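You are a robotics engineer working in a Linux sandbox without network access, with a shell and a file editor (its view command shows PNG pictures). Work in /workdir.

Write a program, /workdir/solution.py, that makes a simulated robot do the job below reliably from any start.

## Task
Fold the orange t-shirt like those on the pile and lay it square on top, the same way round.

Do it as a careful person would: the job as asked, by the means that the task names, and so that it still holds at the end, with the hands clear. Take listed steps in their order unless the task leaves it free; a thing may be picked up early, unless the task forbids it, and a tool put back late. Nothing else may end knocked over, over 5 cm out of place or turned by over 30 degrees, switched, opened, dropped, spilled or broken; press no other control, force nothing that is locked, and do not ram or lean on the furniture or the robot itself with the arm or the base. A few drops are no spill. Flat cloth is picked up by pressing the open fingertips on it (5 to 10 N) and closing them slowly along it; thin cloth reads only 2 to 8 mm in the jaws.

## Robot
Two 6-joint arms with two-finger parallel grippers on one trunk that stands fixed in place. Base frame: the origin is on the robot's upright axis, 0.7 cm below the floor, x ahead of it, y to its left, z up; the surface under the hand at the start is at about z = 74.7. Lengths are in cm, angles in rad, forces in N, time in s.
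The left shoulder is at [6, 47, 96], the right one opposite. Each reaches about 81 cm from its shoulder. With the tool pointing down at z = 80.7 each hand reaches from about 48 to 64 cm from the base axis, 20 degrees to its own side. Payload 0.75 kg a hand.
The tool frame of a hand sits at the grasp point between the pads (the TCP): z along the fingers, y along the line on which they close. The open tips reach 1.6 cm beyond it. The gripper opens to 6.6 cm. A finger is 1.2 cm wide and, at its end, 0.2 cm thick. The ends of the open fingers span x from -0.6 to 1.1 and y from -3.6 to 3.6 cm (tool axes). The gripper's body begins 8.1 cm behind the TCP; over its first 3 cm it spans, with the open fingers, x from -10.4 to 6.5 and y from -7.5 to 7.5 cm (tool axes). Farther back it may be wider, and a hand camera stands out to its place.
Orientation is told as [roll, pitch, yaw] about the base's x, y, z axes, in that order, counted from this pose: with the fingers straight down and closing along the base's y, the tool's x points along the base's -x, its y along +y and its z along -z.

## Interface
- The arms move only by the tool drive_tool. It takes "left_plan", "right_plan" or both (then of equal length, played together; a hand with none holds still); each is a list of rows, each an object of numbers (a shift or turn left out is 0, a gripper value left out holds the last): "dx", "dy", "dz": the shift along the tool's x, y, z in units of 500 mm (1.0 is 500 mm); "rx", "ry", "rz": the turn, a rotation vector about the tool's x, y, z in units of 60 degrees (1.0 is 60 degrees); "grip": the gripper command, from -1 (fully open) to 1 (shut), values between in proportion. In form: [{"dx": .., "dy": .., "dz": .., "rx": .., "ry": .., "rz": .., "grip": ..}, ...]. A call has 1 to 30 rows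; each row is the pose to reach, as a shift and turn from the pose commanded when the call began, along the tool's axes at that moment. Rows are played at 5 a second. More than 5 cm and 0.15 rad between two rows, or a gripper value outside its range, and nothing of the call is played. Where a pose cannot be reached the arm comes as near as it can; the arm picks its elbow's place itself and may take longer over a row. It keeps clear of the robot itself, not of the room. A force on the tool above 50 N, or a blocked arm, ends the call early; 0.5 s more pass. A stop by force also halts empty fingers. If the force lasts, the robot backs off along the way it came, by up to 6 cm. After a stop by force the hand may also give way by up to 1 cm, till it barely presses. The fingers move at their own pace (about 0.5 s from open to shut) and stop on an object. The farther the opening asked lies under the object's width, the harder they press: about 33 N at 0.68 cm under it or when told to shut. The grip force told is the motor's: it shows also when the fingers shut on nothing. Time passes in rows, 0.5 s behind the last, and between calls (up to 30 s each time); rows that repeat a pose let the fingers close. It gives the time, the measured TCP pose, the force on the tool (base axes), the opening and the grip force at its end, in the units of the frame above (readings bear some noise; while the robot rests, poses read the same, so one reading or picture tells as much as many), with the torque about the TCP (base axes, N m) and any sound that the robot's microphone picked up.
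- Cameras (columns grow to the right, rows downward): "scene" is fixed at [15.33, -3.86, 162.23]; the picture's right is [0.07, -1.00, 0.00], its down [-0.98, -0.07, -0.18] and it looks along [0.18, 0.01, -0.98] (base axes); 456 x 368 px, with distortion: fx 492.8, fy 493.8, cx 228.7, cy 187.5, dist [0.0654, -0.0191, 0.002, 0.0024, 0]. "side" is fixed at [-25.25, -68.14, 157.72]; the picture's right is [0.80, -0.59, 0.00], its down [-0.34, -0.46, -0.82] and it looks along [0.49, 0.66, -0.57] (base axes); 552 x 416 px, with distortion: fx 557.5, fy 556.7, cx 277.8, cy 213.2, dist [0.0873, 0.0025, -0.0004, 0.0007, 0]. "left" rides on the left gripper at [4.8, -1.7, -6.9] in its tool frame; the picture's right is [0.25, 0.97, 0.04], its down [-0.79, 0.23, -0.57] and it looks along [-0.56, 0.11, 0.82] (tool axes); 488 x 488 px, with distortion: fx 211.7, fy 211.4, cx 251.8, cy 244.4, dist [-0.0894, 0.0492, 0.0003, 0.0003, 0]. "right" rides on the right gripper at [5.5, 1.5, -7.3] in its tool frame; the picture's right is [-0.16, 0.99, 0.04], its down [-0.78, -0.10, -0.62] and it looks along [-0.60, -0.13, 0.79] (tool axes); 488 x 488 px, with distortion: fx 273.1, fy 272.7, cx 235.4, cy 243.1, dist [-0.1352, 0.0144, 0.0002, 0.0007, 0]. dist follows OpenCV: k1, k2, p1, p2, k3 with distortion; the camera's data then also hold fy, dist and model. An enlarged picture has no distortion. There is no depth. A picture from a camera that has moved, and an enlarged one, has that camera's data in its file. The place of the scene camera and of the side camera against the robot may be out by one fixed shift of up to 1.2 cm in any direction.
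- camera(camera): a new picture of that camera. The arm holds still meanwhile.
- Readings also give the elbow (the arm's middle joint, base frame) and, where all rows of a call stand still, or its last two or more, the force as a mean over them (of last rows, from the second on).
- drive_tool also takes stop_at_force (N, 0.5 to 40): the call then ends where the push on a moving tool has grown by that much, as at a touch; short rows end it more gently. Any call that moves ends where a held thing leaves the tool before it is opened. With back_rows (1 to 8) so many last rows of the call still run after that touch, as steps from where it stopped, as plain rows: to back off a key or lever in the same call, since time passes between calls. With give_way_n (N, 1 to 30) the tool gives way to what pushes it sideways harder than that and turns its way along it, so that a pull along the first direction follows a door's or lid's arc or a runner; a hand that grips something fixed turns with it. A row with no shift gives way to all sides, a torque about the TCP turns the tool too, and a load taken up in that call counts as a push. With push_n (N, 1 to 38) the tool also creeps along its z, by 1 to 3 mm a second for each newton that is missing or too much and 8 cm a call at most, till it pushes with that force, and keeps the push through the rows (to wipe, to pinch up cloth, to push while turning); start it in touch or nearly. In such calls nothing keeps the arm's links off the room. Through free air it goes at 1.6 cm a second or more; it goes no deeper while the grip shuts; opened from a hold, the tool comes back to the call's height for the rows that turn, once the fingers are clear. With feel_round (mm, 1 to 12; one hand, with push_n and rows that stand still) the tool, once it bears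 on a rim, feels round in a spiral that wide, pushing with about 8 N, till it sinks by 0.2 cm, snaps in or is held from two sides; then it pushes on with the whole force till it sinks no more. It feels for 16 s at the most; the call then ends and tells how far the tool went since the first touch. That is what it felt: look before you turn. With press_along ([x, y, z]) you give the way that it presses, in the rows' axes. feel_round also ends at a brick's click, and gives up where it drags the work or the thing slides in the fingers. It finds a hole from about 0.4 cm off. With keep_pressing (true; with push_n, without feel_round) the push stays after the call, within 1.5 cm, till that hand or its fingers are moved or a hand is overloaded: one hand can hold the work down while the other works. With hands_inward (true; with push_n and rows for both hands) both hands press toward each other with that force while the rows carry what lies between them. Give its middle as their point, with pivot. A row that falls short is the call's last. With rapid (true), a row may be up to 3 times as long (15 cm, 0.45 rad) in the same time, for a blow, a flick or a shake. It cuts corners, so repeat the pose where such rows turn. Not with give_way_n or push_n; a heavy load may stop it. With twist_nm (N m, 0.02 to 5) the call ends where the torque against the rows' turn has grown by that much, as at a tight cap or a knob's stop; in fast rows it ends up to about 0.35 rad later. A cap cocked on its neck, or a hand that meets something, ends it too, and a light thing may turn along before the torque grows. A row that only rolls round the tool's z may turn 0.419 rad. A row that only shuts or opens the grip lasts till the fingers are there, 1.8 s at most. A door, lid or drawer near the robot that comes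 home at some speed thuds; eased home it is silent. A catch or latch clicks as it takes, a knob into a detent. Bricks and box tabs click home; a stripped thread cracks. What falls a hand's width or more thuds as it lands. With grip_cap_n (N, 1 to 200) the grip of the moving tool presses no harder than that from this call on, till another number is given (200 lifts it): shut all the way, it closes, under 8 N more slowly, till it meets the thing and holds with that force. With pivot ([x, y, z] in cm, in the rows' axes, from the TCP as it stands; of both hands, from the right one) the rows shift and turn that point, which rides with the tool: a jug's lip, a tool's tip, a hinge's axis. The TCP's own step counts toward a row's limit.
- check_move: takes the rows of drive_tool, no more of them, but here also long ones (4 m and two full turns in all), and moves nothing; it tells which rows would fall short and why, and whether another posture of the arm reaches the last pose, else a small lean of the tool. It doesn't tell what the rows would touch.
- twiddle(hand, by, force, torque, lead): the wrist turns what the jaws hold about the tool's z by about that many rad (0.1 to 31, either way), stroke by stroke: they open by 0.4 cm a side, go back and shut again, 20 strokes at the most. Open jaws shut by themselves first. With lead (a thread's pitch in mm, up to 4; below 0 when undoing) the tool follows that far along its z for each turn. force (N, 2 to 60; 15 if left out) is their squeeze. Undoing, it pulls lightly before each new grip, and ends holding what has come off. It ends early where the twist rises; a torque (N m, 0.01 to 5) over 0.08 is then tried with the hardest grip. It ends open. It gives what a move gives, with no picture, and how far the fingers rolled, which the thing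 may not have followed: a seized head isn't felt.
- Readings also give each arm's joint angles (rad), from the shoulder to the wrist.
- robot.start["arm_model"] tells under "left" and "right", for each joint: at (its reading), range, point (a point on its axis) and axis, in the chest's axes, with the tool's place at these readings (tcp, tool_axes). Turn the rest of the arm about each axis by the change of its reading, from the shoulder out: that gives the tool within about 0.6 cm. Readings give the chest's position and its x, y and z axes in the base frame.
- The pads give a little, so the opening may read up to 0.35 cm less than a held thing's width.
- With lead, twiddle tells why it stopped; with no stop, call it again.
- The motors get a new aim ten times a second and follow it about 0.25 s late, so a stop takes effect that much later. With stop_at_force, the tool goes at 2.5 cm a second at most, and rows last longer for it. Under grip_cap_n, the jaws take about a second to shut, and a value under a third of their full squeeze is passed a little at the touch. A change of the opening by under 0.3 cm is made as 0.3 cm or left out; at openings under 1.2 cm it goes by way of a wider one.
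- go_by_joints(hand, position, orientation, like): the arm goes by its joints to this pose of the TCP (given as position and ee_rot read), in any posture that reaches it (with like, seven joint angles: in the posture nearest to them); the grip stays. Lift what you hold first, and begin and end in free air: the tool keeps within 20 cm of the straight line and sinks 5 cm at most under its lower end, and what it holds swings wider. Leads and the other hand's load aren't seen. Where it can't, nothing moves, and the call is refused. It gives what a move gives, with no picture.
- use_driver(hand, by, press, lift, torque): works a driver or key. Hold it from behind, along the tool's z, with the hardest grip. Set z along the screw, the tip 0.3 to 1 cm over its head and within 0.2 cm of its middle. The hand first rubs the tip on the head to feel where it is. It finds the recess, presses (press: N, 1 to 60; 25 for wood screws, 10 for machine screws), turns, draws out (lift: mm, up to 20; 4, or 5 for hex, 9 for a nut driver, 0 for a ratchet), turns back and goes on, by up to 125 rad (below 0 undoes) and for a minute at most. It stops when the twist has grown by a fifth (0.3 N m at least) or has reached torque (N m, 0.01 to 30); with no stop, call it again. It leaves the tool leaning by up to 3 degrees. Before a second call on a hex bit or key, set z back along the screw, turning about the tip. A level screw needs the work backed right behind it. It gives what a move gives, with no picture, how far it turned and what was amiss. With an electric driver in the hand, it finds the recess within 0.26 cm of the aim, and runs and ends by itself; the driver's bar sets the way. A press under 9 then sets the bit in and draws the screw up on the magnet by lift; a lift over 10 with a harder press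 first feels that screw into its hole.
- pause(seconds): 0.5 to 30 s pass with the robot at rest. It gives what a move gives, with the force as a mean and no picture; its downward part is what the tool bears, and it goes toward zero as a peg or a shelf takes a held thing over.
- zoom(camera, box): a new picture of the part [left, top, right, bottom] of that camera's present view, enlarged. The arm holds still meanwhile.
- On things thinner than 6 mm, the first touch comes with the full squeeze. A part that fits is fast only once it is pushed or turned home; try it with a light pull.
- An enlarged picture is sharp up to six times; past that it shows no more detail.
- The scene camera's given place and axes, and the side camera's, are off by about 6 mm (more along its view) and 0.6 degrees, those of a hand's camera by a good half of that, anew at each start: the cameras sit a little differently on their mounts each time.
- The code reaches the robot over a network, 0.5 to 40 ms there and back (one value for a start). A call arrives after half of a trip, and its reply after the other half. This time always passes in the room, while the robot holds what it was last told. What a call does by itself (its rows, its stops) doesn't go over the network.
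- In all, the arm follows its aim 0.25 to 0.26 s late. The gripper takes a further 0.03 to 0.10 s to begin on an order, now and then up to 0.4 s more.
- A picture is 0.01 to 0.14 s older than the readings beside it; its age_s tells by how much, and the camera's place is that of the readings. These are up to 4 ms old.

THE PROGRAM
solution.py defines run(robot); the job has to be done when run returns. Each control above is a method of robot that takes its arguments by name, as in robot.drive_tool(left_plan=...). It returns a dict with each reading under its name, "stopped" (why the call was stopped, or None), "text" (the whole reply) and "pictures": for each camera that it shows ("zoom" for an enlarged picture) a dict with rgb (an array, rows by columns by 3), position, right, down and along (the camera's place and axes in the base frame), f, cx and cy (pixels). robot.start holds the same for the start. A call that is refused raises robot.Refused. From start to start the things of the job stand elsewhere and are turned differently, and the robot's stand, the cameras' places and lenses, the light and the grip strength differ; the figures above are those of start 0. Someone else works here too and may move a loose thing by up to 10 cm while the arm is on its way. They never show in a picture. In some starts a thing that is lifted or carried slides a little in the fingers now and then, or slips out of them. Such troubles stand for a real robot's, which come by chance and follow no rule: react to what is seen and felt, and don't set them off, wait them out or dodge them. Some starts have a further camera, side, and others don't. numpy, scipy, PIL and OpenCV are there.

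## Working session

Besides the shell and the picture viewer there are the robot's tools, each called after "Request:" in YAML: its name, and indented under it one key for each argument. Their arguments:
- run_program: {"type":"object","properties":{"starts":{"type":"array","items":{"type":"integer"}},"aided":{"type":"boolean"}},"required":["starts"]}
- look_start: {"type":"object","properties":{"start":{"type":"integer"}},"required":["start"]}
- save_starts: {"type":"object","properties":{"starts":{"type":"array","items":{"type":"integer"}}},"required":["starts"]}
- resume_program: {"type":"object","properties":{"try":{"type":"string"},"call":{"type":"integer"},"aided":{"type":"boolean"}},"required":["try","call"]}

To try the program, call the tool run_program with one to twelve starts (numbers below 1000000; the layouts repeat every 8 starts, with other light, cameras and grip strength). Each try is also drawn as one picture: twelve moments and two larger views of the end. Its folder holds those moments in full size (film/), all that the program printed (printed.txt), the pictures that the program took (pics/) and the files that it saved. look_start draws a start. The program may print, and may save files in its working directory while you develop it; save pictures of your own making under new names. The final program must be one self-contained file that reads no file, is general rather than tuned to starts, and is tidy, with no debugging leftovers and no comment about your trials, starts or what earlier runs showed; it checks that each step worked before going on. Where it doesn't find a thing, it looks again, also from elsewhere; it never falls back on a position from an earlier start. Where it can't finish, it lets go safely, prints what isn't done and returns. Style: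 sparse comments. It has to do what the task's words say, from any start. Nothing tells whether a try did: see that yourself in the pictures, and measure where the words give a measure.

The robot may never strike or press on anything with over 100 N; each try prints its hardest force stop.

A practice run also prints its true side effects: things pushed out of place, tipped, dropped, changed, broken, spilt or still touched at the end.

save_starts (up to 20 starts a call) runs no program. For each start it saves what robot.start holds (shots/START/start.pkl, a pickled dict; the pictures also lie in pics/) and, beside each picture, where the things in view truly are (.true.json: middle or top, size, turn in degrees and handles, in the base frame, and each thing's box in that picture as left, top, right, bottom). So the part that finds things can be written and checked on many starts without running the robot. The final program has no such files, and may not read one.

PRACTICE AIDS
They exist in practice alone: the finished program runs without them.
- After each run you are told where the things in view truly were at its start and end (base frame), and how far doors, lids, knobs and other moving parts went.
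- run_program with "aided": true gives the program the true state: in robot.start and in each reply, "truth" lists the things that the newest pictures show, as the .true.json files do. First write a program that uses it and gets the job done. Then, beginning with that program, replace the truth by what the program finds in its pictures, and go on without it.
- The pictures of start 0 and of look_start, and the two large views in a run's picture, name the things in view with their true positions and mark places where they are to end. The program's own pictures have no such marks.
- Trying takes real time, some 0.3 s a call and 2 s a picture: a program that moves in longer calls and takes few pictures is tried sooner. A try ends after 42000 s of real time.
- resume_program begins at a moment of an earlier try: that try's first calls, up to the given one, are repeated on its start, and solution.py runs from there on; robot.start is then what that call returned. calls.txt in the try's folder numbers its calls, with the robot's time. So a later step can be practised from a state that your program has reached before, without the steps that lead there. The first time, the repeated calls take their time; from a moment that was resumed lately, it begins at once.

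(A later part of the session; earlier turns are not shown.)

```bash
cd /workdir/dev; wc -l motion.py vision.py scene.py shirt.py job.py unfold.py fold.py stack.py main.py; cat main.py; cat stack.py
```

```text
  213 motion.py
  232 vision.py
  208 scene.py
  112 shirt.py
  255 job.py
  146 unfold.py
  114 fold.py
  338 stack.py
  111 main.py
 1729 total
STEPS = 60
TIME_FOR_RETRIES, TIME_FOR_A_TRY = 22000, 7000


class Job(Stacker):
    def __init__(self, robot):
        super().__init__(robot)
        self.lead = None
        self.hem_lays, self.fresh = 0, True
        self.deadline = time.monotonic() + TIME_FOR_RETRIES

    def insist(self, step, *arguments):
        """Repeat a step whose pinch came up empty."""
        for _ in range(2):
            try:
                return step(*arguments)
            except Missed:
                log('MISSED')  #D
                self.release()
        return step(*arguments)

    def lies_ready(self, sight, body):
        hem = body.pose.world(HEM_MIDDLE)
        collar_free = body.slopes.mean() - 2 * max(0, body.lacking.max() - 1) > 3.2 - self.hem_lays
        return (body.fit > .88 and body.spans.min() > 18.5 and collar_free and not sight.face_up
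                and abs(body.pose.angle) < .15 and abs(hem[1]) < 3.5 and abs(body.pose.world([-17, 0])[1]) < 4
                and -3 < hem[0] - self.hem_line < 2.5)

    def unfold(self, sight, body):
        """Take the hem corners if they lie free, else the cuffs, else any tip."""
        sides = find_sides(sight) if sight.area > 650 else []
        ring = outline(sight.mask)
        hems = [body.hems] if body and body.fit > .85 and self.hem_lays < 3 else []
        cuffs = [body.cuffs] if body and body.fit > .72 and body.spans.min() > 21 else []
        cuffs += [(s.cuff, ring[np.argmax(distance(ring, s.hem))]) for s in sides if distance(ring, s.hem).max() > 46]
        log('SIDES', [(s.sign, round(np.degrees(s.pose.angle)), s.cuff.round().tolist(), s.hem.round().tolist(), False) for s in sides], 'up', sight.face_up)  #D

        def take(pairs):
            return any(distance(*tips) > 20 and self.take_tips(sight, sorted(tips, key=lambda tip: -tip[1])) for tips in pairs)
        lays, self.hem_lays = self.hem_lays, 0
        if take(hems):
            log('DO open_out')  #D
            wrong_face = sight.face_up and abs(body.pose.angle) < 1.2 and sight.area > 1350
            self.open_out(wrong_face)
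            self.hem_lays = 1 if wrong_face else lays + 1
        elif take(cuffs):
            log('DO lay_taut')  #D
            self.lay_taut()
        else:
            log('DO loosen')  #D
            self.loosen(sight, sides)
        self.misses, self.fresh = [], True

    def advance(self, sight):
        """Take the shirt one step on; True once it lies on the pile."""
        body = find_body(sight) if sight.area > 750 else None
        if body: log('BODY', body.pose.world(HEM_MIDDLE), round(np.degrees(wrap(body.pose.angle))), 'fit %.2f surplus %d' % (body.fit, body.surplus), body.spans, body.lacking, body.slopes, sight.face_up)  #D
        if not (body and self.fresh and self.lies_ready(sight, body)):
            self.unfold(sight, body)
            return False
        log('DO fold')  #D
        self.fresh = False
        for hand, height in zip(self.hands, (2, 2.5)):
            self.fold_sleeve(hand, sight, body.pose, height)
        self.insist(self.fold_corners, body.pose)
        self.lay_on_pile(self.insist(self.fold_hem, body.pose))
        for ahead in (4, -3):  #D
            try: self.check_top()  #D
            except Setback as e: log('PRE', e)  #D
            self.smooth(ahead)  #D
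        self.check_top()
        log('PASSED')  #D
        return True

    def fold_onto_pile(self):
        sight = self.survey()
        for _ in range(STEPS):
            try:
                if self.advance(self.make_room(sight)):
                    return
            except (Setback, self.robot.Refused) as trouble:
                log('SETBACK', trouble)  #D
                self.release()
                self.lead = None
                if self.covered:
                    expect(time.monotonic() < self.deadline, trouble, Failed)
                    self.clear_pile()
            if time.monotonic() > self.deadline + TIME_FOR_A_TRY:
                break
            sight = self.look('open')
        raise Failed('the shirt is not folded')

    def attempt(self, step):
        try:
            step()
        except (Failed, Setback, self.robot.Refused) as trouble:
            print('Not done:', trouble)
            log('FAILED', trouble)  #D
            self.release()
        except Exception: import traceback; log(traceback.format_exc()); print(traceback.format_exc()[-150:])  #D


def run(robot):
    job = Job(robot)
    job.attempt(job.fold_onto_pile)
    if job.home:
        job.attempt(job.return_pile)
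    job.park(job.hands)
    log('DONE'); job.pile and job.snap('end', 'scene', at(job.pile.centre, job.z + 7), 34)  #D
    pickle.dump(TRACK, open('track.pkl', 'wb')); log('real', time.time() - T0)  #D
TIME_FOR_RETRIES, TIME_FOR_A_TRY = 3000, 2200  #D
GYRATION = 7.7
HOLDS = 5.5, 7, 6.2
WAIST = -8, -6, -4
SCOOP_DEPTH, SCOOP_BITE = 4, 3.2
ROCK = .44
SCOOP_LEAN = 1.05
PUSH_TILTS = (*np.arange(.4, .9, .02), *np.arange(.38, .08, -.02))


class Top:
    """What a round of views shows on and round the pile, in the pile's frame."""

    def __init__(self, bench, views, pile=None):
        register(views[1:], bench.known, bench.z, .01, rough=False)
        self.views, self.pile, self.table = views, pile or bench.pile, bench.top
        self.level = bench.z + self.pile.height + 2
        self.half = np.array([self.pile.length, self.pile.width]) / 2
        self.heights, self.inside = relief(views, bench.z, self.pile.pose), (self.half - abs(PATCH)).min(-1)

    @property
    def roughness(self):
        return np.std((self.heights - ndimage.gaussian_filter(self.heights, 10))[self.inside > 4])

    def silhouette(self, views):
        for view in views:
            view.classify(self.level, self.table)
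        return self.pile.pose.local(GRID[morph(Sight(views, self.level, polygon(self.pile.corners())).mask, cv2.MORPH_OPEN, .8)])

    def waist(self, view):
        """How far cloth goes to the left and to the right at the waist; NaN where the picture ends before it does."""
        along, across = self.silhouette([view]).T
        sides = np.array([side * np.mean([np.max(side * across[abs(along - place) < .3], initial=0) for place in WAIST]) for side in (1, -1)])
        shown = [sample(view.seen * 1., self.pile.pose.world([[place, beyond] for place in WAIST])).min() > .5 for beyond in sides + 2 * APART]
        return np.where(shown, sides, np.nan)

    def print_in(self, views):
        centres = []
        for view in views:
            view.classify(self.level + 1, self.table)
            centres.append(print_centre(view, polygon(self.pile.corners(1))))
        centres = [centre for centre in centres if centre is not None]
        return self.pile.pose.local(np.median(centres, 0)) if centres else None


class Stacker(Folder):
    """Bringing the pile to where both hands reach it, laying the folded shirt on it and pushing it back."""

    def packet(self, sight, pose):
        """Pose of the folded shirt's middle, and its length."""
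        pose = Pose(*middle(sight.mask), pose.angle)
        places = np.arange(-7, 8)
        for _ in range(2):
            sides, ends = sight.sides_at(pose, places), sight.ends_at(pose, places, 0)
            skew = (np.polyfit(places, sides.mean(1), 1)[0] - np.polyfit(places, ends[:, 1], 1)[0]) / 2
            pose = pose.shifted(0, sides.mean(), skew)
        length, widths = np.percentile(ends[:, 0], 80) - ends[:, 1].mean(), sides[:, 0] - sides[:, 1]
        log('packet', pose.origin, np.degrees(pose.angle), 'size %.1f %.1f' % (length, widths.mean()), 'fill %.2f' % (sight.area / length / widths.mean()), ends.T[:, ::2].round(1).tolist(), sides.T[:, ::2].round(1).tolist(), self.tee and (self.tee['corners'], self.tee['top_z'] - self.z))  #D
        expect(abs(length - 1 - self.pile.length) < 3 and -3.1 < widths.mean() - self.pile.width < 2.7
               and .85 < sight.area / length / widths.mean() < 1.06, 'the shirt is not folded to size')
        return pose.shifted(ends[:, 1].mean() + length / 2), length

    def push_course(self, goal):
        """Poses of the pile on an arc towards the goal, and the pose, in the pile's frame, of the fingers that drive it so."""
        pile = self.pile
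        shift = distance(goal.origin, pile.centre)
        spin = np.clip(wrap(goal.angle - pile.angle), -.09 * shift, .09 * shift)
        poses, course, curvature = pile.pose.arc(goal.origin, spin)
        way, across = frame(course)
        lines = np.outer(np.array([-2.9, 2.9]) - GYRATION ** 2 * curvature, across)
        depths = (np.array([pile.length, pile.width]) / 2 + np.sign(way) * lines) / np.maximum(abs(way), 1e-6)
        contacts = lines - np.outer(depths.min(1), way)
        return poses, Pose(*contacts.mean(0), heading(contacts[1] - contacts[0]) - np.pi / 2)

    def push_route(self, hand, poses, fingers):
        """Poses of the hand for as much of that course as it can reach."""
        route = []
        flip = abs(wrap(poses[len(poses) // 2].angle + fingers.angle - hand.outward(self.pile.centre))) > 1.9
        for pose, gap in [(poses[0], 2.8), *((pose, -1.6) for pose in poses)]:
            spot, yaw = at(pose.world(fingers.world([-gap, 0])), self.z + 1.4), pose.angle + fingers.angle
            rot = hand.first_to_reach([spot], (upright(yaw, tilt) @ turn(flip * np.pi * UP) for tilt in PUSH_TILTS))
            if rot is None:
                break
            route.append((spot - TIP * rot[:, 2], rot))
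        return route

    def push_pile(self, goal, whole=False):
        """Push low against the pile's side with the open fingers, as far as one hand can; False if none can."""
        poses, fingers = self.push_course(goal)
        hand, route = max(((h, self.push_route(h, poses, fingers)) for h in self.hands), key=lambda choice: len(choice[1]))
        log('push', self.pile.centre, round(np.degrees(self.pile.angle)), 'to', goal.origin, round(np.degrees(goal.angle)), 'fingers', fingers.origin, round(np.degrees(fingers.angle)), len(poses), hand.name, len(route) - 1)  #D
        if len(route) <= (len(poses) if whole else min(len(poses), 3)):
            return False
        (start, rot), *route = route
        self.rig.move({hand: [(at(start, self.z + 26), upright(hand.outward(start)), OPEN), (start + 13 * UP, rot), (start + 3 * UP, rot)]}, rest=1)
        self.rig.steer({hand: (start, rot)})
        self.rig.move({hand: [(pos + hand.lag * UP, rot) for pos, rot in route]})
        self.rig.steer({hand: route[-1]})
        back = hand.pos - hand.lag * [1, 1, 0] - at(3.5 * frame(poses[len(route) - 1].angle + fingers.angle)[0], -1)
        self.rig.move({hand: [(back, None), (back + 15 * UP, None)]})
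        self.pile = self.pile.moved(poses[len(route) - 1])
        return True

    def slide_pile(self, goal):
        pile = self.pile
        beyond = Pose(*goal.origin + 2.5 * unit(goal.origin - pile.centre), goal.angle + .1 * wrap(goal.angle - pile.angle))
        self.slide(self.right, [pile.pose, beyond], pile.height + 2 * self.covered, 4)
        self.pile = pile.moved(goal)

    def make_room(self, sight):
        """Slide the pile aside if it stands where the shirt is to be spread."""
        for _ in range(3):
            if self.pile_edge < -28.5:
                break
            self.slide_pile(Pose(max(self.pile.centre[0], self.near_edge(-30, -50) + 13), -43, 0))
            sight = self.look('room', PILE_STATIONS)
        return sight

    def pile_at(self, pose, within, angle):
        return distance(pose.origin, self.pile.centre) < within and abs(wrap(pose.angle - self.pile.angle)) < angle

    def return_pile(self):
        """Bring the pile back to where it stood; where no hand reaches all the way, the left passes it to the right."""
        for _ in range(6):
            if self.pile_at(self.home, 2.2, .3):
                break
            x, y = self.pile.centre
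            pushed = self.covered and distance(self.home.origin, self.pile.centre) > 1.5 and (
                self.push_pile(self.home, whole=y > -18) or (y > -20 and self.push_pile(Pose(min(x, 40), -22.5, 0))))
            if not pushed:
                self.slide_pile(self.home)
            self.look('pushed', PILE_STATIONS)
        log('home', self.home.origin, np.degrees(self.home.angle))  #D
        expect(self.pile_at(self.home, 4.5, .45), 'the pile is not back in its place', Failed)

    def tow(self, pose, goal, spin):
        """Draw the folded shirt along an arc by its leading edge, so that it turns without wrinkling."""
        poses, course, curvature = pose.arc(goal, spin)
        aside = np.clip(-GYRATION ** 2 * curvature, -6.3, 6.3)
        spot = np.array([np.sqrt(7 ** 2 - aside ** 2), aside]) @ frame(course)
        poses.append(poses[-1].shifted(*pose.local(poses[1].origin), poses[1].angle - pose.angle))
        log('tow', pose.origin, round(np.degrees(pose.angle)), 'to', goal, round(np.degrees(pose.angle + spin)), 'spot', spot, len(poses))  #D
        self.slide(self.left, [p.shifted(*spot) for p in poses], 2.2, 3)
        return poses[-2]

    def bring_together(self, pose):
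        """Slide the folded shirt, its open end towards the robot, and the pile side by side."""
        place = Pose(max(self.near_edge(12, 34) + 13, 40), 20.5, np.pi)
        stand = Pose(max(self.near_edge(-5, -32) + 12.5, 40), -16, 0)
        for _ in range(7):
            sight = self.look('packet', PILE_STATIONS if self.pile.centre[1] < -20 else ())
            pose, length = self.packet(sight, pose)
            spin = wrap(place.angle - pose.angle + 1) - 1
            shirt_there, pile_there = distance(pose.origin, place.origin) < 3.2 and abs(spin) < .25, self.pile_at(stand, 2.5, .2)
            if shirt_there and pile_there:
                return sight, pose, length
            if spin < -2.1:
                pose = self.tow(pose, place.world([-12, 0]), spin + np.pi / 2)
            elif not shirt_there:
                pose = self.tow(pose, place.origin, spin)
            if not pile_there:
                self.slide_pile(stand)
        raise Setback('the shirt and the pile could not be brought together')

    def holding(self, pose, ahead, span, height, flip=0, gap=0, lean=1):
        """Poses of both hands, pointing at each other across a line ahead of the pose and rolled about it by flip.

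        The span and the height are those of their lower fingertips."""
        poses = {}
        for hand in self.hands:
            rot = turn(-hand.side * lean * at(pose.axes[0], 0)) @ upright(pose.angle + hand.side * flip)
            tip = TIP * rot[:, 2] - (gap / 2 + .3) * np.sign(rot[2, 1]) * rot[:, 1]
            poses[hand] = at(pose.world([ahead, hand.side * span / 2]), self.z + height) - tip, rot
        return poses

    def scoop(self, grip, width):
        """Work a finger under either side of the folded shirt and shut the jaws.

        If a hand has not got all layers, they draw back and False is given."""
        start, under, span = width + 4.5, width - 2 * SCOOP_DEPTH, width - 2 * SCOOP_BITE
        above = self.holding(grip, 0, start + 3, 13, 0, JAWS, SCOOP_LEAN)
        expect(self.rig.move({h: [(pos, rot, OPEN), (pos - 9 * UP, rot)] for h, (pos, rot) in above.items()}, rest=3),
               'an arm could not get to the cloth')
        free = {h: h.force[2] for h in self.hands}
        self.rig.steer(self.holding(grip, 0, start, 1.2, 0, JAWS, SCOOP_LEAN), rest=3)
        give = {h: h.lag + .8 * UP for h in self.hands}
        free = {h: max(free[h], h.force[2]) for h in self.hands}

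        def stage(span, height=0, gap=JAWS, lean=SCOOP_LEAN, rock=0):
            return {h: (pos + give[h], rot @ turn(h.side * rock * UP), opening(gap))
                    for h, (pos, rot) in self.holding(grip, 0, span, height, 0, gap, lean).items()}

        def follow(*stages, **options):
            self.rig.move({h: [stage[h] for stage in stages] for h in self.hands}, step=.8, **options)
            log('tips', [(grip.local(h.lower_tip[:2]).round(1).tolist(), round(float(h.lower_tip[2] - self.z), 2), round(float(h.force[2] - free[h]), 1)) for h in self.hands])  #D

        def skim(apart, least, most, rounds):
            """Lower or raise the fingertips till they rest lightly on the table."""
            for _ in range(rounds):
                pushes = {h: h.force[2] - free[h] for h in self.hands}
                for hand, push in pushes.items():
                    give[hand][2] += -.22 if push < least else np.clip((push - 3) / 25, -.1, .4)
                if all(least <= push < most for push in pushes.values()):
                    break
                follow(stage(apart), rest=2)
        skim(start, 2.5, 8, 14)

        # Rocking lets the cloth climb the fingers instead of being pushed along.
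        rocks = ROCK * np.array([1, -1, 1, -1, 0])
        spans = np.linspace(start, under, 6)
        for last, apart in zip(spans, spans[1:]):
            follow(*(stage(s, rock=rock) for s, rock in zip(np.linspace(last, apart, len(rocks)), rocks)), rapid=True)
            skim(apart, -np.inf, 12, 4)
        self.peek('slid', True)  #D
        follow(stage(span, .3, 3, .95), *[stage(span, 1.3, 0, .85)] * 2)
        self.peek('shut', True)  #D
        if all(h.gap > .45 for h in self.hands):
            return True
        log('MISSED')  #D
        follow(stage(span, .3, 3, .95), stage(span + 2, .3), stage(start + 2, .3))
        return False

    def pick_up(self, pose):
        """Lift the folded shirt by its shoulders; gives its length and width, how much of it hangs down, and the hands' span."""
        for hold in HOLDS:
            sight, pose, length = self.bring_together(pose)
            self.bare = Top(self, sight.views)
            held = np.median(sight.ends_at(pose, range(-7, 8), 0)[:, 0]) - hold
            sides = sight.sides_at(pose, held + np.arange(-1, 2)).mean(0)
            grip, drop, span = pose.shifted(held, sides.mean(), np.pi), length / 2 + held, np.ptp(sides) - 2 * SCOOP_BITE - .2
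            log('held', held, sides)  #D
            if self.scoop(grip, np.ptp(sides)):
                self.carry(self.holding(grip, 0, span, 6, .5), step=1.5)
                self.carry(self.holding(grip, 7, span, 15, 1.3), self.holding(grip, 8, span, drop + 12, 1.6), step=2)
                log('span', span, distance(*(h.fingertips for h in self.hands)))  #D
                return length, np.ptp(sight.sides_at(pose, WAIST).mean(0)), drop, span
        raise Setback('the hands do not get all layers of the folded shirt')

    def drape(self, end, span, drop):
        """Hang the shirt before the pile's edge and draw it over, till the hands stand at the end pose."""
        top, front = self.pile.height, -self.pile.length / 2 - 2 - self.pile.pose.local(end.origin)[0]
        self.carry(self.holding(end, front, span, top + drop + 5, 1.6), step=2.5)
        self.rig.steer(self.holding(end, front, span, top + drop - 4, 1.6), step=2, rest=1)
        for ahead, height, flip in ((-9, drop - 4, 1.9), (-3, drop - 9, 2.3), (0, 1.8, 2.6)):
            self.check_hold(self.hands)
            self.rig.steer(self.holding(end, ahead, span, top + height, flip), 1 + (ahead == 0), step=1.5)

        # With no strain left in the arms, neither jerks the shirt aside when the other lets go.
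        self.carry({h: (at(h.seen_pos, h.pos[2]), None) for h in self.hands})

    def misplacement(self, width):
        """How far ahead the held shirt's print lies, and how far to the left its waist; zero for what cannot be seen."""
        view = self.glance('lain').views[0]
        before, now = self.bare.waist(self.bare.views[0]), self.bare.waist(view)
        lime = self.bare.print_in([view])
        ahead, aside = (0, 0) if lime is None else lime + [PRINT_OFFSET + .4, 0]
        bounds = np.where(abs(now) > abs(before) - .6, now - (width + .6) * APART, np.nan)
        jutting = abs(now) > abs(before) + .4
        log('MISPLACED lime', lime, 'sides', before, now, 'bounds', bounds, jutting)  #D
        return ahead, bounds[jutting].mean() if jutting.any() else np.fmax(np.fmin(.8 * aside, bounds[0]), bounds[1])

    def unhand(self, end, span):
        """Draw the fingers out from under the shirt, each while the other hand keeps it in place."""
        def place(hand, ahead, wider, height, flip, gap=0):
            return self.holding(end, ahead, span + wider, self.pile.height + height, flip, gap)[hand]

        def draw_out(hand):
            (opened, rot), (out, _) = place(hand, 0, 0, 1.3, 2.8, 3), place(hand, 3, 13, 2, 2.8, 3)
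            self.rig.move({hand: [(opened + hand.lag, rot, opening(3)), (None, None), (out + hand.lag, rot)]}, step=1)
            self.peek('left', True)  #D
        left, right = self.hands
        draw_out(left)
        self.rig.move({left: [place(left, 0, 15, 10, 2.6), (*place(left, -2, -4, 8, 2.6), SHUT), place(left, -2, -4, 5, 2.6)]})
        self.rig.steer({left: place(left, -2, -4, .3, 2.6)}, 1, step=1.5)
        draw_out(right)
        self.rig.move({h: [place(h, -2, wider, 10, 2.6), place(h, -5, 16, 18, 1)] for h, wider in ((left, -4), (right, 16))})

    def smooth(self, ahead):
        """Stroke the laid shirt from its middle to both sides with the shut fingers."""
        def places(span, height):
            return self.holding(self.bare.pile.pose, ahead, span, self.pile.height + height)
        self.rig.move({h: [(pos + 10 * UP, rot, SHUT), (pos, rot)] for h, (pos, rot) in places(6, 6).items()}, rest=1)
        self.rig.steer(places(6, 1), step=1.5)
        self.peek('press', True)  #D
        self.rig.move({h: [(pos + h.lag, rot) for pos, rot in (places(*stage)[h] for stage in ((13, 1), (18, 3), (19, 12)))] for h in self.hands}, step=1)

    def lay_on_pile(self, pose):
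        """The shirt hangs from its shoulders; drawn over the pile, it comes to lie face up."""
        length, width, drop, span = self.pick_up(pose)
        self.covered, pile = True, self.pile
        self.carry(self.holding(pile.pose, -pile.length / 2 - 2, span, pile.height + drop + 5, 1.6), step=2.5)
        span = distance(*(h.lower_tip for h in self.hands))
        log('span', span)  #D
        end = pile.pose.shifted(drop - length / 2 - .7, .2, -.04)
        for slack in (1, 1.3, np.inf):
            self.drape(end, span, drop)
            self.peek('lain', True)  #D
            ahead, aside = self.misplacement(width)
            if abs(ahead) < 1.2 * slack and abs(aside) < slack:
                break
            self.carry(*(self.holding(end, back, span, pile.height + height, flip)
                         for back, height, flip in ((-4, drop - 6, 2.1), (-10, drop + 4, 1.6))), step=2)
            end = end.shifted(-ahead, -.25 * aside, np.clip(.06 * aside, -.25, .25))
        self.unhand(end, span)

    def check_top(self):
        bare = self.bare
        now = Top(self, self.look('top').views, bare.pile)
        cloth, load, lime = now.silhouette(now.views), now.heights - bare.heights, now.print_in(now.views)
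        thin, thick = np.percentile(load[bare.inside > 2.8], [3, 99])
        S = cloth; log('CHECK', S.max(0) - now.half, -S.min(0) - now.half, lime, np.array([thin, thick, now.roughness]))  #D
        expect(lime is not None and distance(lime, [-PRINT_OFFSET, 0]) < 2.5, 'the print does not lie as on the pile')
        expect(np.all(abs(cloth) < now.half + 2.3) and np.all(np.ptp(cloth, axis=0) < 2 * now.half + 3.2), 'the shirt sticks out from the pile')
        expect(np.all(cloth[:, 0] < lime[0] + PRINT_OFFSET + now.half[0] + 2.2), 'the hem sticks out beyond the collar')
        expect(.5 < thin and thick < 6.8 and now.roughness < .3, 'the shirt does not lie evenly')

    def clear_pile(self):
        """Lift a badly laid shirt off the pile again, by an edge."""
        hand, bare = self.right, self.bare
        for way in np.array([[1, 0], [0, -1], [0, 1]] * 2):
            now = Top(self, self.look('clear').views, bare.pile)
            load = now.heights - np.maximum(bare.heights, bare.pile.height - .5) > 1
            log('load', load[bare.inside > 2].mean())  #D
            if load[bare.inside > 2].mean() < .1:
                self.covered = False
                return
            core = PATCH.reshape(-1, 2)[np.argmax(ndimage.distance_transform_edt(load & (bare.inside > 0)))]
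            behind, aside = np.moveaxis((core - PATCH) @ frame(heading(way)).T, -1, 0)
            edge = behind[~load & (behind > 0) & (abs(aside) < .5)].min(initial=14)
            spot = at(bare.pile.pose.world(core - (edge - 1.7) * way), self.z + bare.pile.height + .6)
            pos, rot = hand.touching(spot, upright(bare.pile.angle + np.pi / 2 * way[0]))
            self.rig.move({hand: [(pos + 14 * UP, rot, OPEN), (pos + 5 * UP, rot)]}, rest=1)
            self.rig.steer({hand: (pos, rot)}, 1, step=1.5)
            self.rig.move({hand: [(None, None, opening(gap)) for gap in (5, 3.5, 2, 0, 0)]})
            if THIN < hand.gap < 1.6:
                self.rig.move({hand: [(pos + 14 * UP, rot)]}, step=2)
                self.snap('lifted', 'side' if 'side' in self.robot.start['pictures'] else 'scene', spot + [5, 0, 3], 44)  #D
            self.release()
        raise Failed('the shirt does not lie neatly on the pile')
```

```bash
cd /workdir/dev; cat fold.py; cat unfold.py
```

```text
TAPER = 1.4
SLACK = 10.2


class Folder(Spreader):
    """Folding the open shirt: both sides in, then the hem up to the collar."""

    def fold_over(self, hands, creases, targets, heights, way, rots):
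        """Carry the pinched edges over their creases to the targets, and wipe them flat there."""
        for share, rounds in ((1, 2), (.35, 1), (0, 1)):
            spots, levels = targets + share * (creases - targets), heights + share * (.85 * distance(creases, targets) + .3)
            self.rig.steer({h: h.touching(at(xy, self.z + level), rot) for h, xy, level, rot in zip(hands, spots, levels, rots)}, rounds, step=2)
            self.check_hold(hands)
            log('over', [(h.fingertips - at(xy, self.z)).round(1).tolist() for h, xy in zip(hands, spots)])  #D
        self.peek('over')  #D
        wipes = [min(5, 1.4 * (73.5 - distance(xy, h.shoulder[:2]))) for h, xy in zip(hands, targets)]
        self.rig.move({h: [(h.pos + at(.3 * way, 0), rot, opening(2.5)), (h.pos + at(wipe * way, .6), rot)]
                       for h, rot, wipe in zip(hands, rots, wipes)}, step=.9)
        self.peek('wiped')  #D
        self.rig.move({h: [(h.pos + 10 * UP, rot)] for h, rot in zip(hands, rots)})

    @property
    def fold_line(self):
        return (self.pile.width + FOLDED.width) / 4 - 1.15

    def fold_sleeve(self, hand, sight, pose, height):
        """Fold a side in by its sleeve, taken as near to the shoulder as the hand can carry it over."""
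        way, line = -hand.side * pose.axes[1], self.fold_line
        places = np.arange(-12.5, -19, -.5)
        edges = abs(sight.sides_at(pose, places)[:, self.hands.index(hand)])
        for place, edge in zip(places, edges):
            flap = min(edge - 3.2, 20.5) - line
            spot, crease, target = (pose.world([[place - .6 * i, hand.side * (line + (1 - i) * flap)]]) for i in range(3))
            if edge > edges.max() - 3 and distance(target[0], hand.shoulder[:2]) < 71.5:
                break
        log('sleeve', hand.side, pose.local(spot), line, target)  #D
        self.pinch({hand: (spot[0], way)}, gap=5)

        # The more cloth the jaws have gathered, the shorter is the flap.
        target += (np.clip(18 * (.28 - hand.gap), -2.5, 2) + .25 * (9.3 - flap)) * way
        self.fold_over([hand], crease, target, height, way, [upright(2 * pose.angle - hand.yaw, .5)])
        self.park([hand])

    def fold_corners(self, pose):
        """With the sleeves folded in, let the hem corners follow."""
        sight = self.look('half')
        edges = np.median(abs(sight.sides_at(pose, range(-19, -5))), 0)
        log('half', abs(sight.sides_at(pose, range(-19, -5))).T[:, ::2].round(1).tolist(), self.fold_line)  #D
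        expect(abs(edges - self.fold_line - .2).max() < 2.3, 'a sleeve is not folded in')
        ring, hem = pose.local(outline(sight.mask)), sight.ends_at(pose, (7, -7), -35)[:, 1]
        for hand, edge, end in zip(self.hands, edges, hem):
            way, line = -hand.side * pose.axes[1], (edge + self.fold_line) / 2 - TAPER
            tip = ring[np.argmax(ring @ [-.8, hand.side])] * [1, hand.side]
            if tip[1] < line + 3:
                continue
            held = tip + [1.9, -2.8]
            spot, target = (pose.world([[a, hand.side * c]]) for a, c in (held, (end + 2.8, 2 * line - held[1])))
            log('corner', hand.side, pose.local(spot), pose.local(target))  #D
            self.pinch({hand: (spot[0], way)})
            self.fold_over([hand], (spot + target) / 2, target, 1.9, way, [turn(.45 * hand.side * at(pose.axes[0], 0)) @ upright(pose.angle)])
            self.park([hand])

    def draw_nearer(self, pose, held, ends, rots, strip):
        """Draw the strip by its raised hem till the hands reach the ends, and into view if need be; gives its new pose."""
        def raised(draw):
            return {h: h.touching(at(spot, self.z + 22), rots[h]) for h, spot in zip(self.hands, pose.world(held + [SLACK - draw, 0]))}

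        def in_view(draw):
            return sample(self.known[0].seen * 1., pose.world([[1 - draw, 7], [1 - draw, -7]])).min() > .5
        shoulders = [h.shoulder[:2] for h in self.hands]
        draws = [d for d in np.arange(5, 12.5, .5) if distance(pose.world(ends - [d, 0]), shoulders).max() < 69.3] or [13]
        self.carry(raised(2), step=2.5)
        self.rig.steer(raised(next((d for d in draws if in_view(d - 1.5)), draws[0])), step=2)
        self.check_hold(self.hands)
        drawn = np.mean([p[0] - pose.local(h.fingertips[:2])[0] for h, p in zip(self.hands, held)]) + SLACK
        n0 = self.tee.get('neck', 0) if self.tee else 0  #D
        sight, short = self.glance('drawn'), 0
        collar = np.median(sight.ends_at(pose, range(-7, 8), -drawn - 6)[:, 0]) + .65
        if in_view(-collar) and abs(collar + drawn) < 4:
            short = collar + drawn
        chest = np.arange(-11, -4)
        moves = sight.sides_at(pose, chest + short - drawn) - strip.sides_at(pose, chest)
        moves = moves[abs(moves[:, 0] - moves[:, 1]) < .7]
        log('drawn', drawn, 'true', self.tee and pose.local(n0[:2]) - pose.local(self.tee['neck'][:2]), 'seen', collar, 'short', short, 'moves', moves.mean(1))  #D
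        return pose.shifted(max(short, 1.5 * short) - drawn, np.median(moves) if len(moves) > 2 else 0)

    def fold_hem(self, pose):
        sight = self.look('strip')
        places = np.arange(-43, -5)
        slope, offset = np.polyfit(places[9:] + 20, sight.sides_at(pose, places[9:]).mean(1), 1)
        pose = pose.shifted(-20, offset, .6 * slope)
        pose = pose.shifted(sight.ends_at(pose, np.arange(-7, 8), 0)[:, 0].reshape(3, 5).max(1)[::2].mean())
        edges = sight.sides_at(pose, places)
        widths = edges[:, 0] - edges[:, 1]
        span = max(widths[1:5].mean() - 4.6, 9.6)
        across = edges[1:5].mean() + span * APART
        hems = np.array([np.percentile(sight.ends_at(pose, c + np.arange(-2, 2.1, .5), -30)[:, 1], 30) for c in across])
        log('strip', pose.origin, np.degrees(pose.angle), 'widths', widths[::3], 'middles', edges.mean(1)[::3], 'hems', hems)  #D
        expect(-4 < widths[-18:].mean() - self.pile.width < 1.3 and widths.max() < self.pile.width + 2.2 and widths[2:].min() > 13,
               'the sides are not folded to width')
        held, way = np.column_stack([hems + 4.8, across]), pose.axes[0]
        held[:, 0] += np.maximum(0, self.near_edge(-6, 6) + 6.5 - pose.world(held)[:, 0])

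        # The hands stand back to back; they lean, if the robot's front lets them, so that the outer fingers scrape up every layer.
        lean = np.clip((pose.world(held)[:, 0].min() - 29.1) / 10, -.25, .12)
        rots = {h: upright(pose.angle + 1.45 * h.side, -.22) for h in self.hands}
        self.pinch({h: (spot, way) for h, spot in zip(self.hands, pose.world(held))}, 6.2,
                   {h: turn(-lean * at(pose.axes[1], 0)) @ rot for h, rot in rots.items()})
        self.peek('hem')  #D
        held[:, 1] += APART
        ends = np.column_stack([hems.min() - .1 - held[:, 0], held[:, 1] - across.mean() + edges[-18:].mean()])
        pose = self.draw_nearer(pose, held, ends, rots, sight)
        self.fold_over(self.hands, pose.world((held + ends) / 2), pose.world(ends), (3.4, 3.4), way, rots.values())
        return pose
HANG = 55
HEM_SPAN = 28
APART = np.array([.5, -.5])


class Spreader(Bench):
    """Getting the shirt to lie open and face down, its hem towards the robot."""

    def grip_at(self, sight, tip):
        way = sight.inward(tip, 5)
        return tip + BITE * way, way

    def spare(self, hand, sight, tip):
        """How well the hand gets to a tip; negative if it cannot pinch there, or has kept missing there."""
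        spot, way = self.grip_at(sight, tip)
        hopeless = (depth_inside(self.table, spot) < 1.5 or depth_inside(self.pile.corners(), [spot, spot - 5 * way]).max() > -4.5
                    or sum(distance(spot, miss) < 3.5 for miss in self.misses) > 2)
        return -1 if hopeless or self.pinch_rot(hand, spot, way) is None else 71 - distance(spot, hand.shoulder[:2])

    def trail(self, hand, sight, tip):
        """Lift the shirt by one tip and lower it halfway, so that its lowest tip lies free; gives the way it went."""
        self.pinch({hand: self.grip_at(sight, tip)}, gap=5.6)
        start, way = np.array([max(self.near_edge(0) + 16, 40), -4 * hand.side]), np.array([0, hand.side])
        rot = upright(hand.outward(start))
        self.carry(*({hand: pose} for pose in (
            (hand.pos + 22 * UP, upright(hand.yaw)), (at(start, self.z + HANG + 6), rot), (None, None),
            (at(start, self.z + HANG - 1), rot), (at(start + 25 * way, self.z + HANG - 24), rot))))
        return way

    def drop(self, hand, way):
        self.carry({hand: (at(hand.pos[:2] + (10 if hand is self.left else 2) * way, self.z + 9), None)})
        self.let_go([hand], JAWS)
        self.lead = -way

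    def pair(self, xs, ys, heights):
        """Poses of both hands with their fingertips at these places over the table."""
        places = np.broadcast_arrays(xs, ys, heights)
        return {h: (np.array([x, y, self.z + TIP + height]), upright(h.turned)) for h, x, y, height in zip(self.hands, *places)}

    def line_of_hands(self):
        return wrap(heading(self.left.pos - self.right.pos) - np.pi / 2)

    def wheel(self, centre, span, height, angle=0):
        """Raise both hands and turn the line between them, till it runs across that heading."""
        a, b = (h.pos[:2] for h in self.hands)
        first, last = np.array([*(a + b) / 2, distance(a, b), self.line_of_hands()]), np.array([*centre, span, angle])
        stages = [{}, {}, {}, {}]
        for hand in self.hands:
            shares = np.array([0, .3, .65, 1])
            spots = [p[:2] + hand.side * p[2] / 2 * frame(p[3])[1] for p in first + np.outer(shares, last - first)]
            rolls = np.interp(shares, (0, 1), [wrap(hand.yaw - hand.outward(spots[0])), wrap(hand.turned - hand.outward(spots[-1]))])
            for stage, spot, roll, level in zip(stages, spots, rolls, (14, .72 * height, height, height)):
                stage[hand] = at(spot, max(hand.pos[2], self.z + TIP + level)), upright(hand.outward(spot) + roll)
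        self.carry(*stages)

    def lay_taut(self):
        """Stretch the held shirt between the hands and lay it down towards the robot."""
        for hand in self.hands:
            hand.turned = np.clip(wrap(hand.yaw - self.line_of_hands() + hand.side * .6), -1.1, 1.1) - hand.side * .6
        self.wheel((57, 0), 38, 42)
        for span in np.arange(42, 58, 3):
            self.carry(self.pair(57, span * APART, 42))
            reached = distance(self.left.seen_pos, self.right.seen_pos)
            log('span %.1f reached %.1f' % (span, reached))  #D
            if span - reached > 2.6:
                break
        self.peek('taut')  #D
        ys, near = (reached - 1) * APART, max(self.near_edge(-25, 25) + 4, 28.5)
        self.carry(*(self.pair(x, ys, height) for x, height in ((70, 39), (58, 27), (near + 6, 6), (near + 1, 3), (near, 1.8))), rapid=True)
        self.let_go(self.hands)
        self.lead = np.array([1, 0])

    def spread(self, hand, sight, tip):
        """Hold the shirt by this tip and by the one that then hangs lowest, and lay it down taut."""
        other = self.right if hand is self.left else self.left
        self.park([other])
        way = self.trail(hand, sight, tip)
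        sight = self.glance('trail')
        tip = min(sight.tips(), key=lambda p: p @ way)
        if self.spare(other, sight, tip) < 0 or distance(tip, hand.pos[:2]) < 14:
            return self.drop(hand, way)
        self.pinch({other: self.grip_at(sight, tip)}, gap=5.6)
        self.lay_taut()

    def take_tips(self, sight, tips):
        """Pinch the first tip with the left hand and the second with the right; False if they cannot."""
        ahead, abreast = unit(tips[0] - tips[1])
        if abreast < -.25 or min(self.spare(h, sight, tip) for h, tip in zip(self.hands, tips)) < 0:
            return False
        grips = {h: self.grip_at(sight, tip) for h, tip in zip(self.hands, tips)}
        if abreast < .35:
            near = self.right if ahead > 0 else self.left
            self.pinch({near: grips.pop(near)}, gap=5.2)
            self.carry({near: (near.pos + [1, 8 * near.side, 5], None)})
        self.pinch(grips, gap=5.2)
        return True

    def lay_by_hem(self):
        """Hang the shirt from its hem corners, swing it out and lay it down towards the robot."""
        for hand in self.hands:
            hand.turned = np.copysign(np.pi / 2, wrap(hand.yaw - self.line_of_hands()))
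        x = self.hem_line + 2.8
        self.wheel((54, 0), HEM_SPAN + 1.5, 52)
        self.peek('hung')  #D
        path = (54, 52), (54, 52), *[(69.5, 49.5)] * 2, (57.5, 32.5), (x + 5, 6.5), (x + 1, 3.5)
        self.carry(*(self.pair(x, (HEM_SPAN + .03 * height) * APART, height) for x, height in path), step=5.3, rapid=True)
        self.rig.steer(self.pair(x, HEM_SPAN * APART, 1.5), step=2)

    def change_hands(self):
        """Set the hem down along the line between the arms, and let each hand take the other's corner."""
        xs = np.array([54, max(self.near_edge(-3, 20) + 5, 30)])
        for hand, x in zip(self.hands, xs):
            out = hand.outward((x, -2))
            hand.turned = out + np.clip(np.copysign(np.pi / 2, wrap(hand.yaw - self.line_of_hands())) - np.pi / 2 - out, -2.4, 2.4)
        self.wheel((xs.mean(), 19), np.ptp(xs), 46, -np.pi / 2)
        self.carry(self.pair(xs, 22, 21), self.pair(xs, 3, 5), self.pair(xs, -2, 1.8))
        self.let_go(self.hands)
        sight = self.look('across')
        tips = [min(sight.tips(), key=lambda tip: distance(tip, (x, -5))) for x in (xs[1] - 3, xs[0] + 3)]
        expect(distance(*tips) > 20 and self.take_tips(sight, tips), 'the hem corners do not lie free')

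    def open_out(self, face_up):
        """With the hem corners in hand, lay the shirt flat on its front."""
        if not face_up:
            self.lay_by_hem()
        if face_up or self.glance('face').face_up:
            self.change_hands()
            self.lay_by_hem()
        self.rig.move({h: [(None, None, opening(2.5)), (h.pos + [-1.5, 3.5 * h.side, .5], None)] for h in self.hands}, step=1.2)
        self.let_go(self.hands)
        self.lead = np.array([1, 0])

    def loosen(self, sight, sides):
        """One step towards two known corners that the hands can take."""
        def nearer(tip):
            return max(self.hands, key=lambda h: self.spare(h, sight, tip) + .01 * h.side * tip[1])

        def handy(tips):
            return [tip for tip in tips if self.spare(nearer(tip), sight, tip) > 0]
        cuffs, tips = handy(side.cuff for side in sides), handy(sight.tips()) or handy(outline(sight.mask)[::4 * SCALE])
        expect(tips, 'the shirt lies out of reach', Failed)
        if self.lead is None and not cuffs:
            hand = self.left if self.spare(self.left, sight, tips[0]) > 3 else nearer(tips[0])
            return self.drop(hand, self.trail(hand, sight, tips[0]))
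        tip = cuffs[0] if cuffs else max(tips[:5], key=lambda t: t @ self.lead)
        self.spread(nearer(tip), sight, tip)
```

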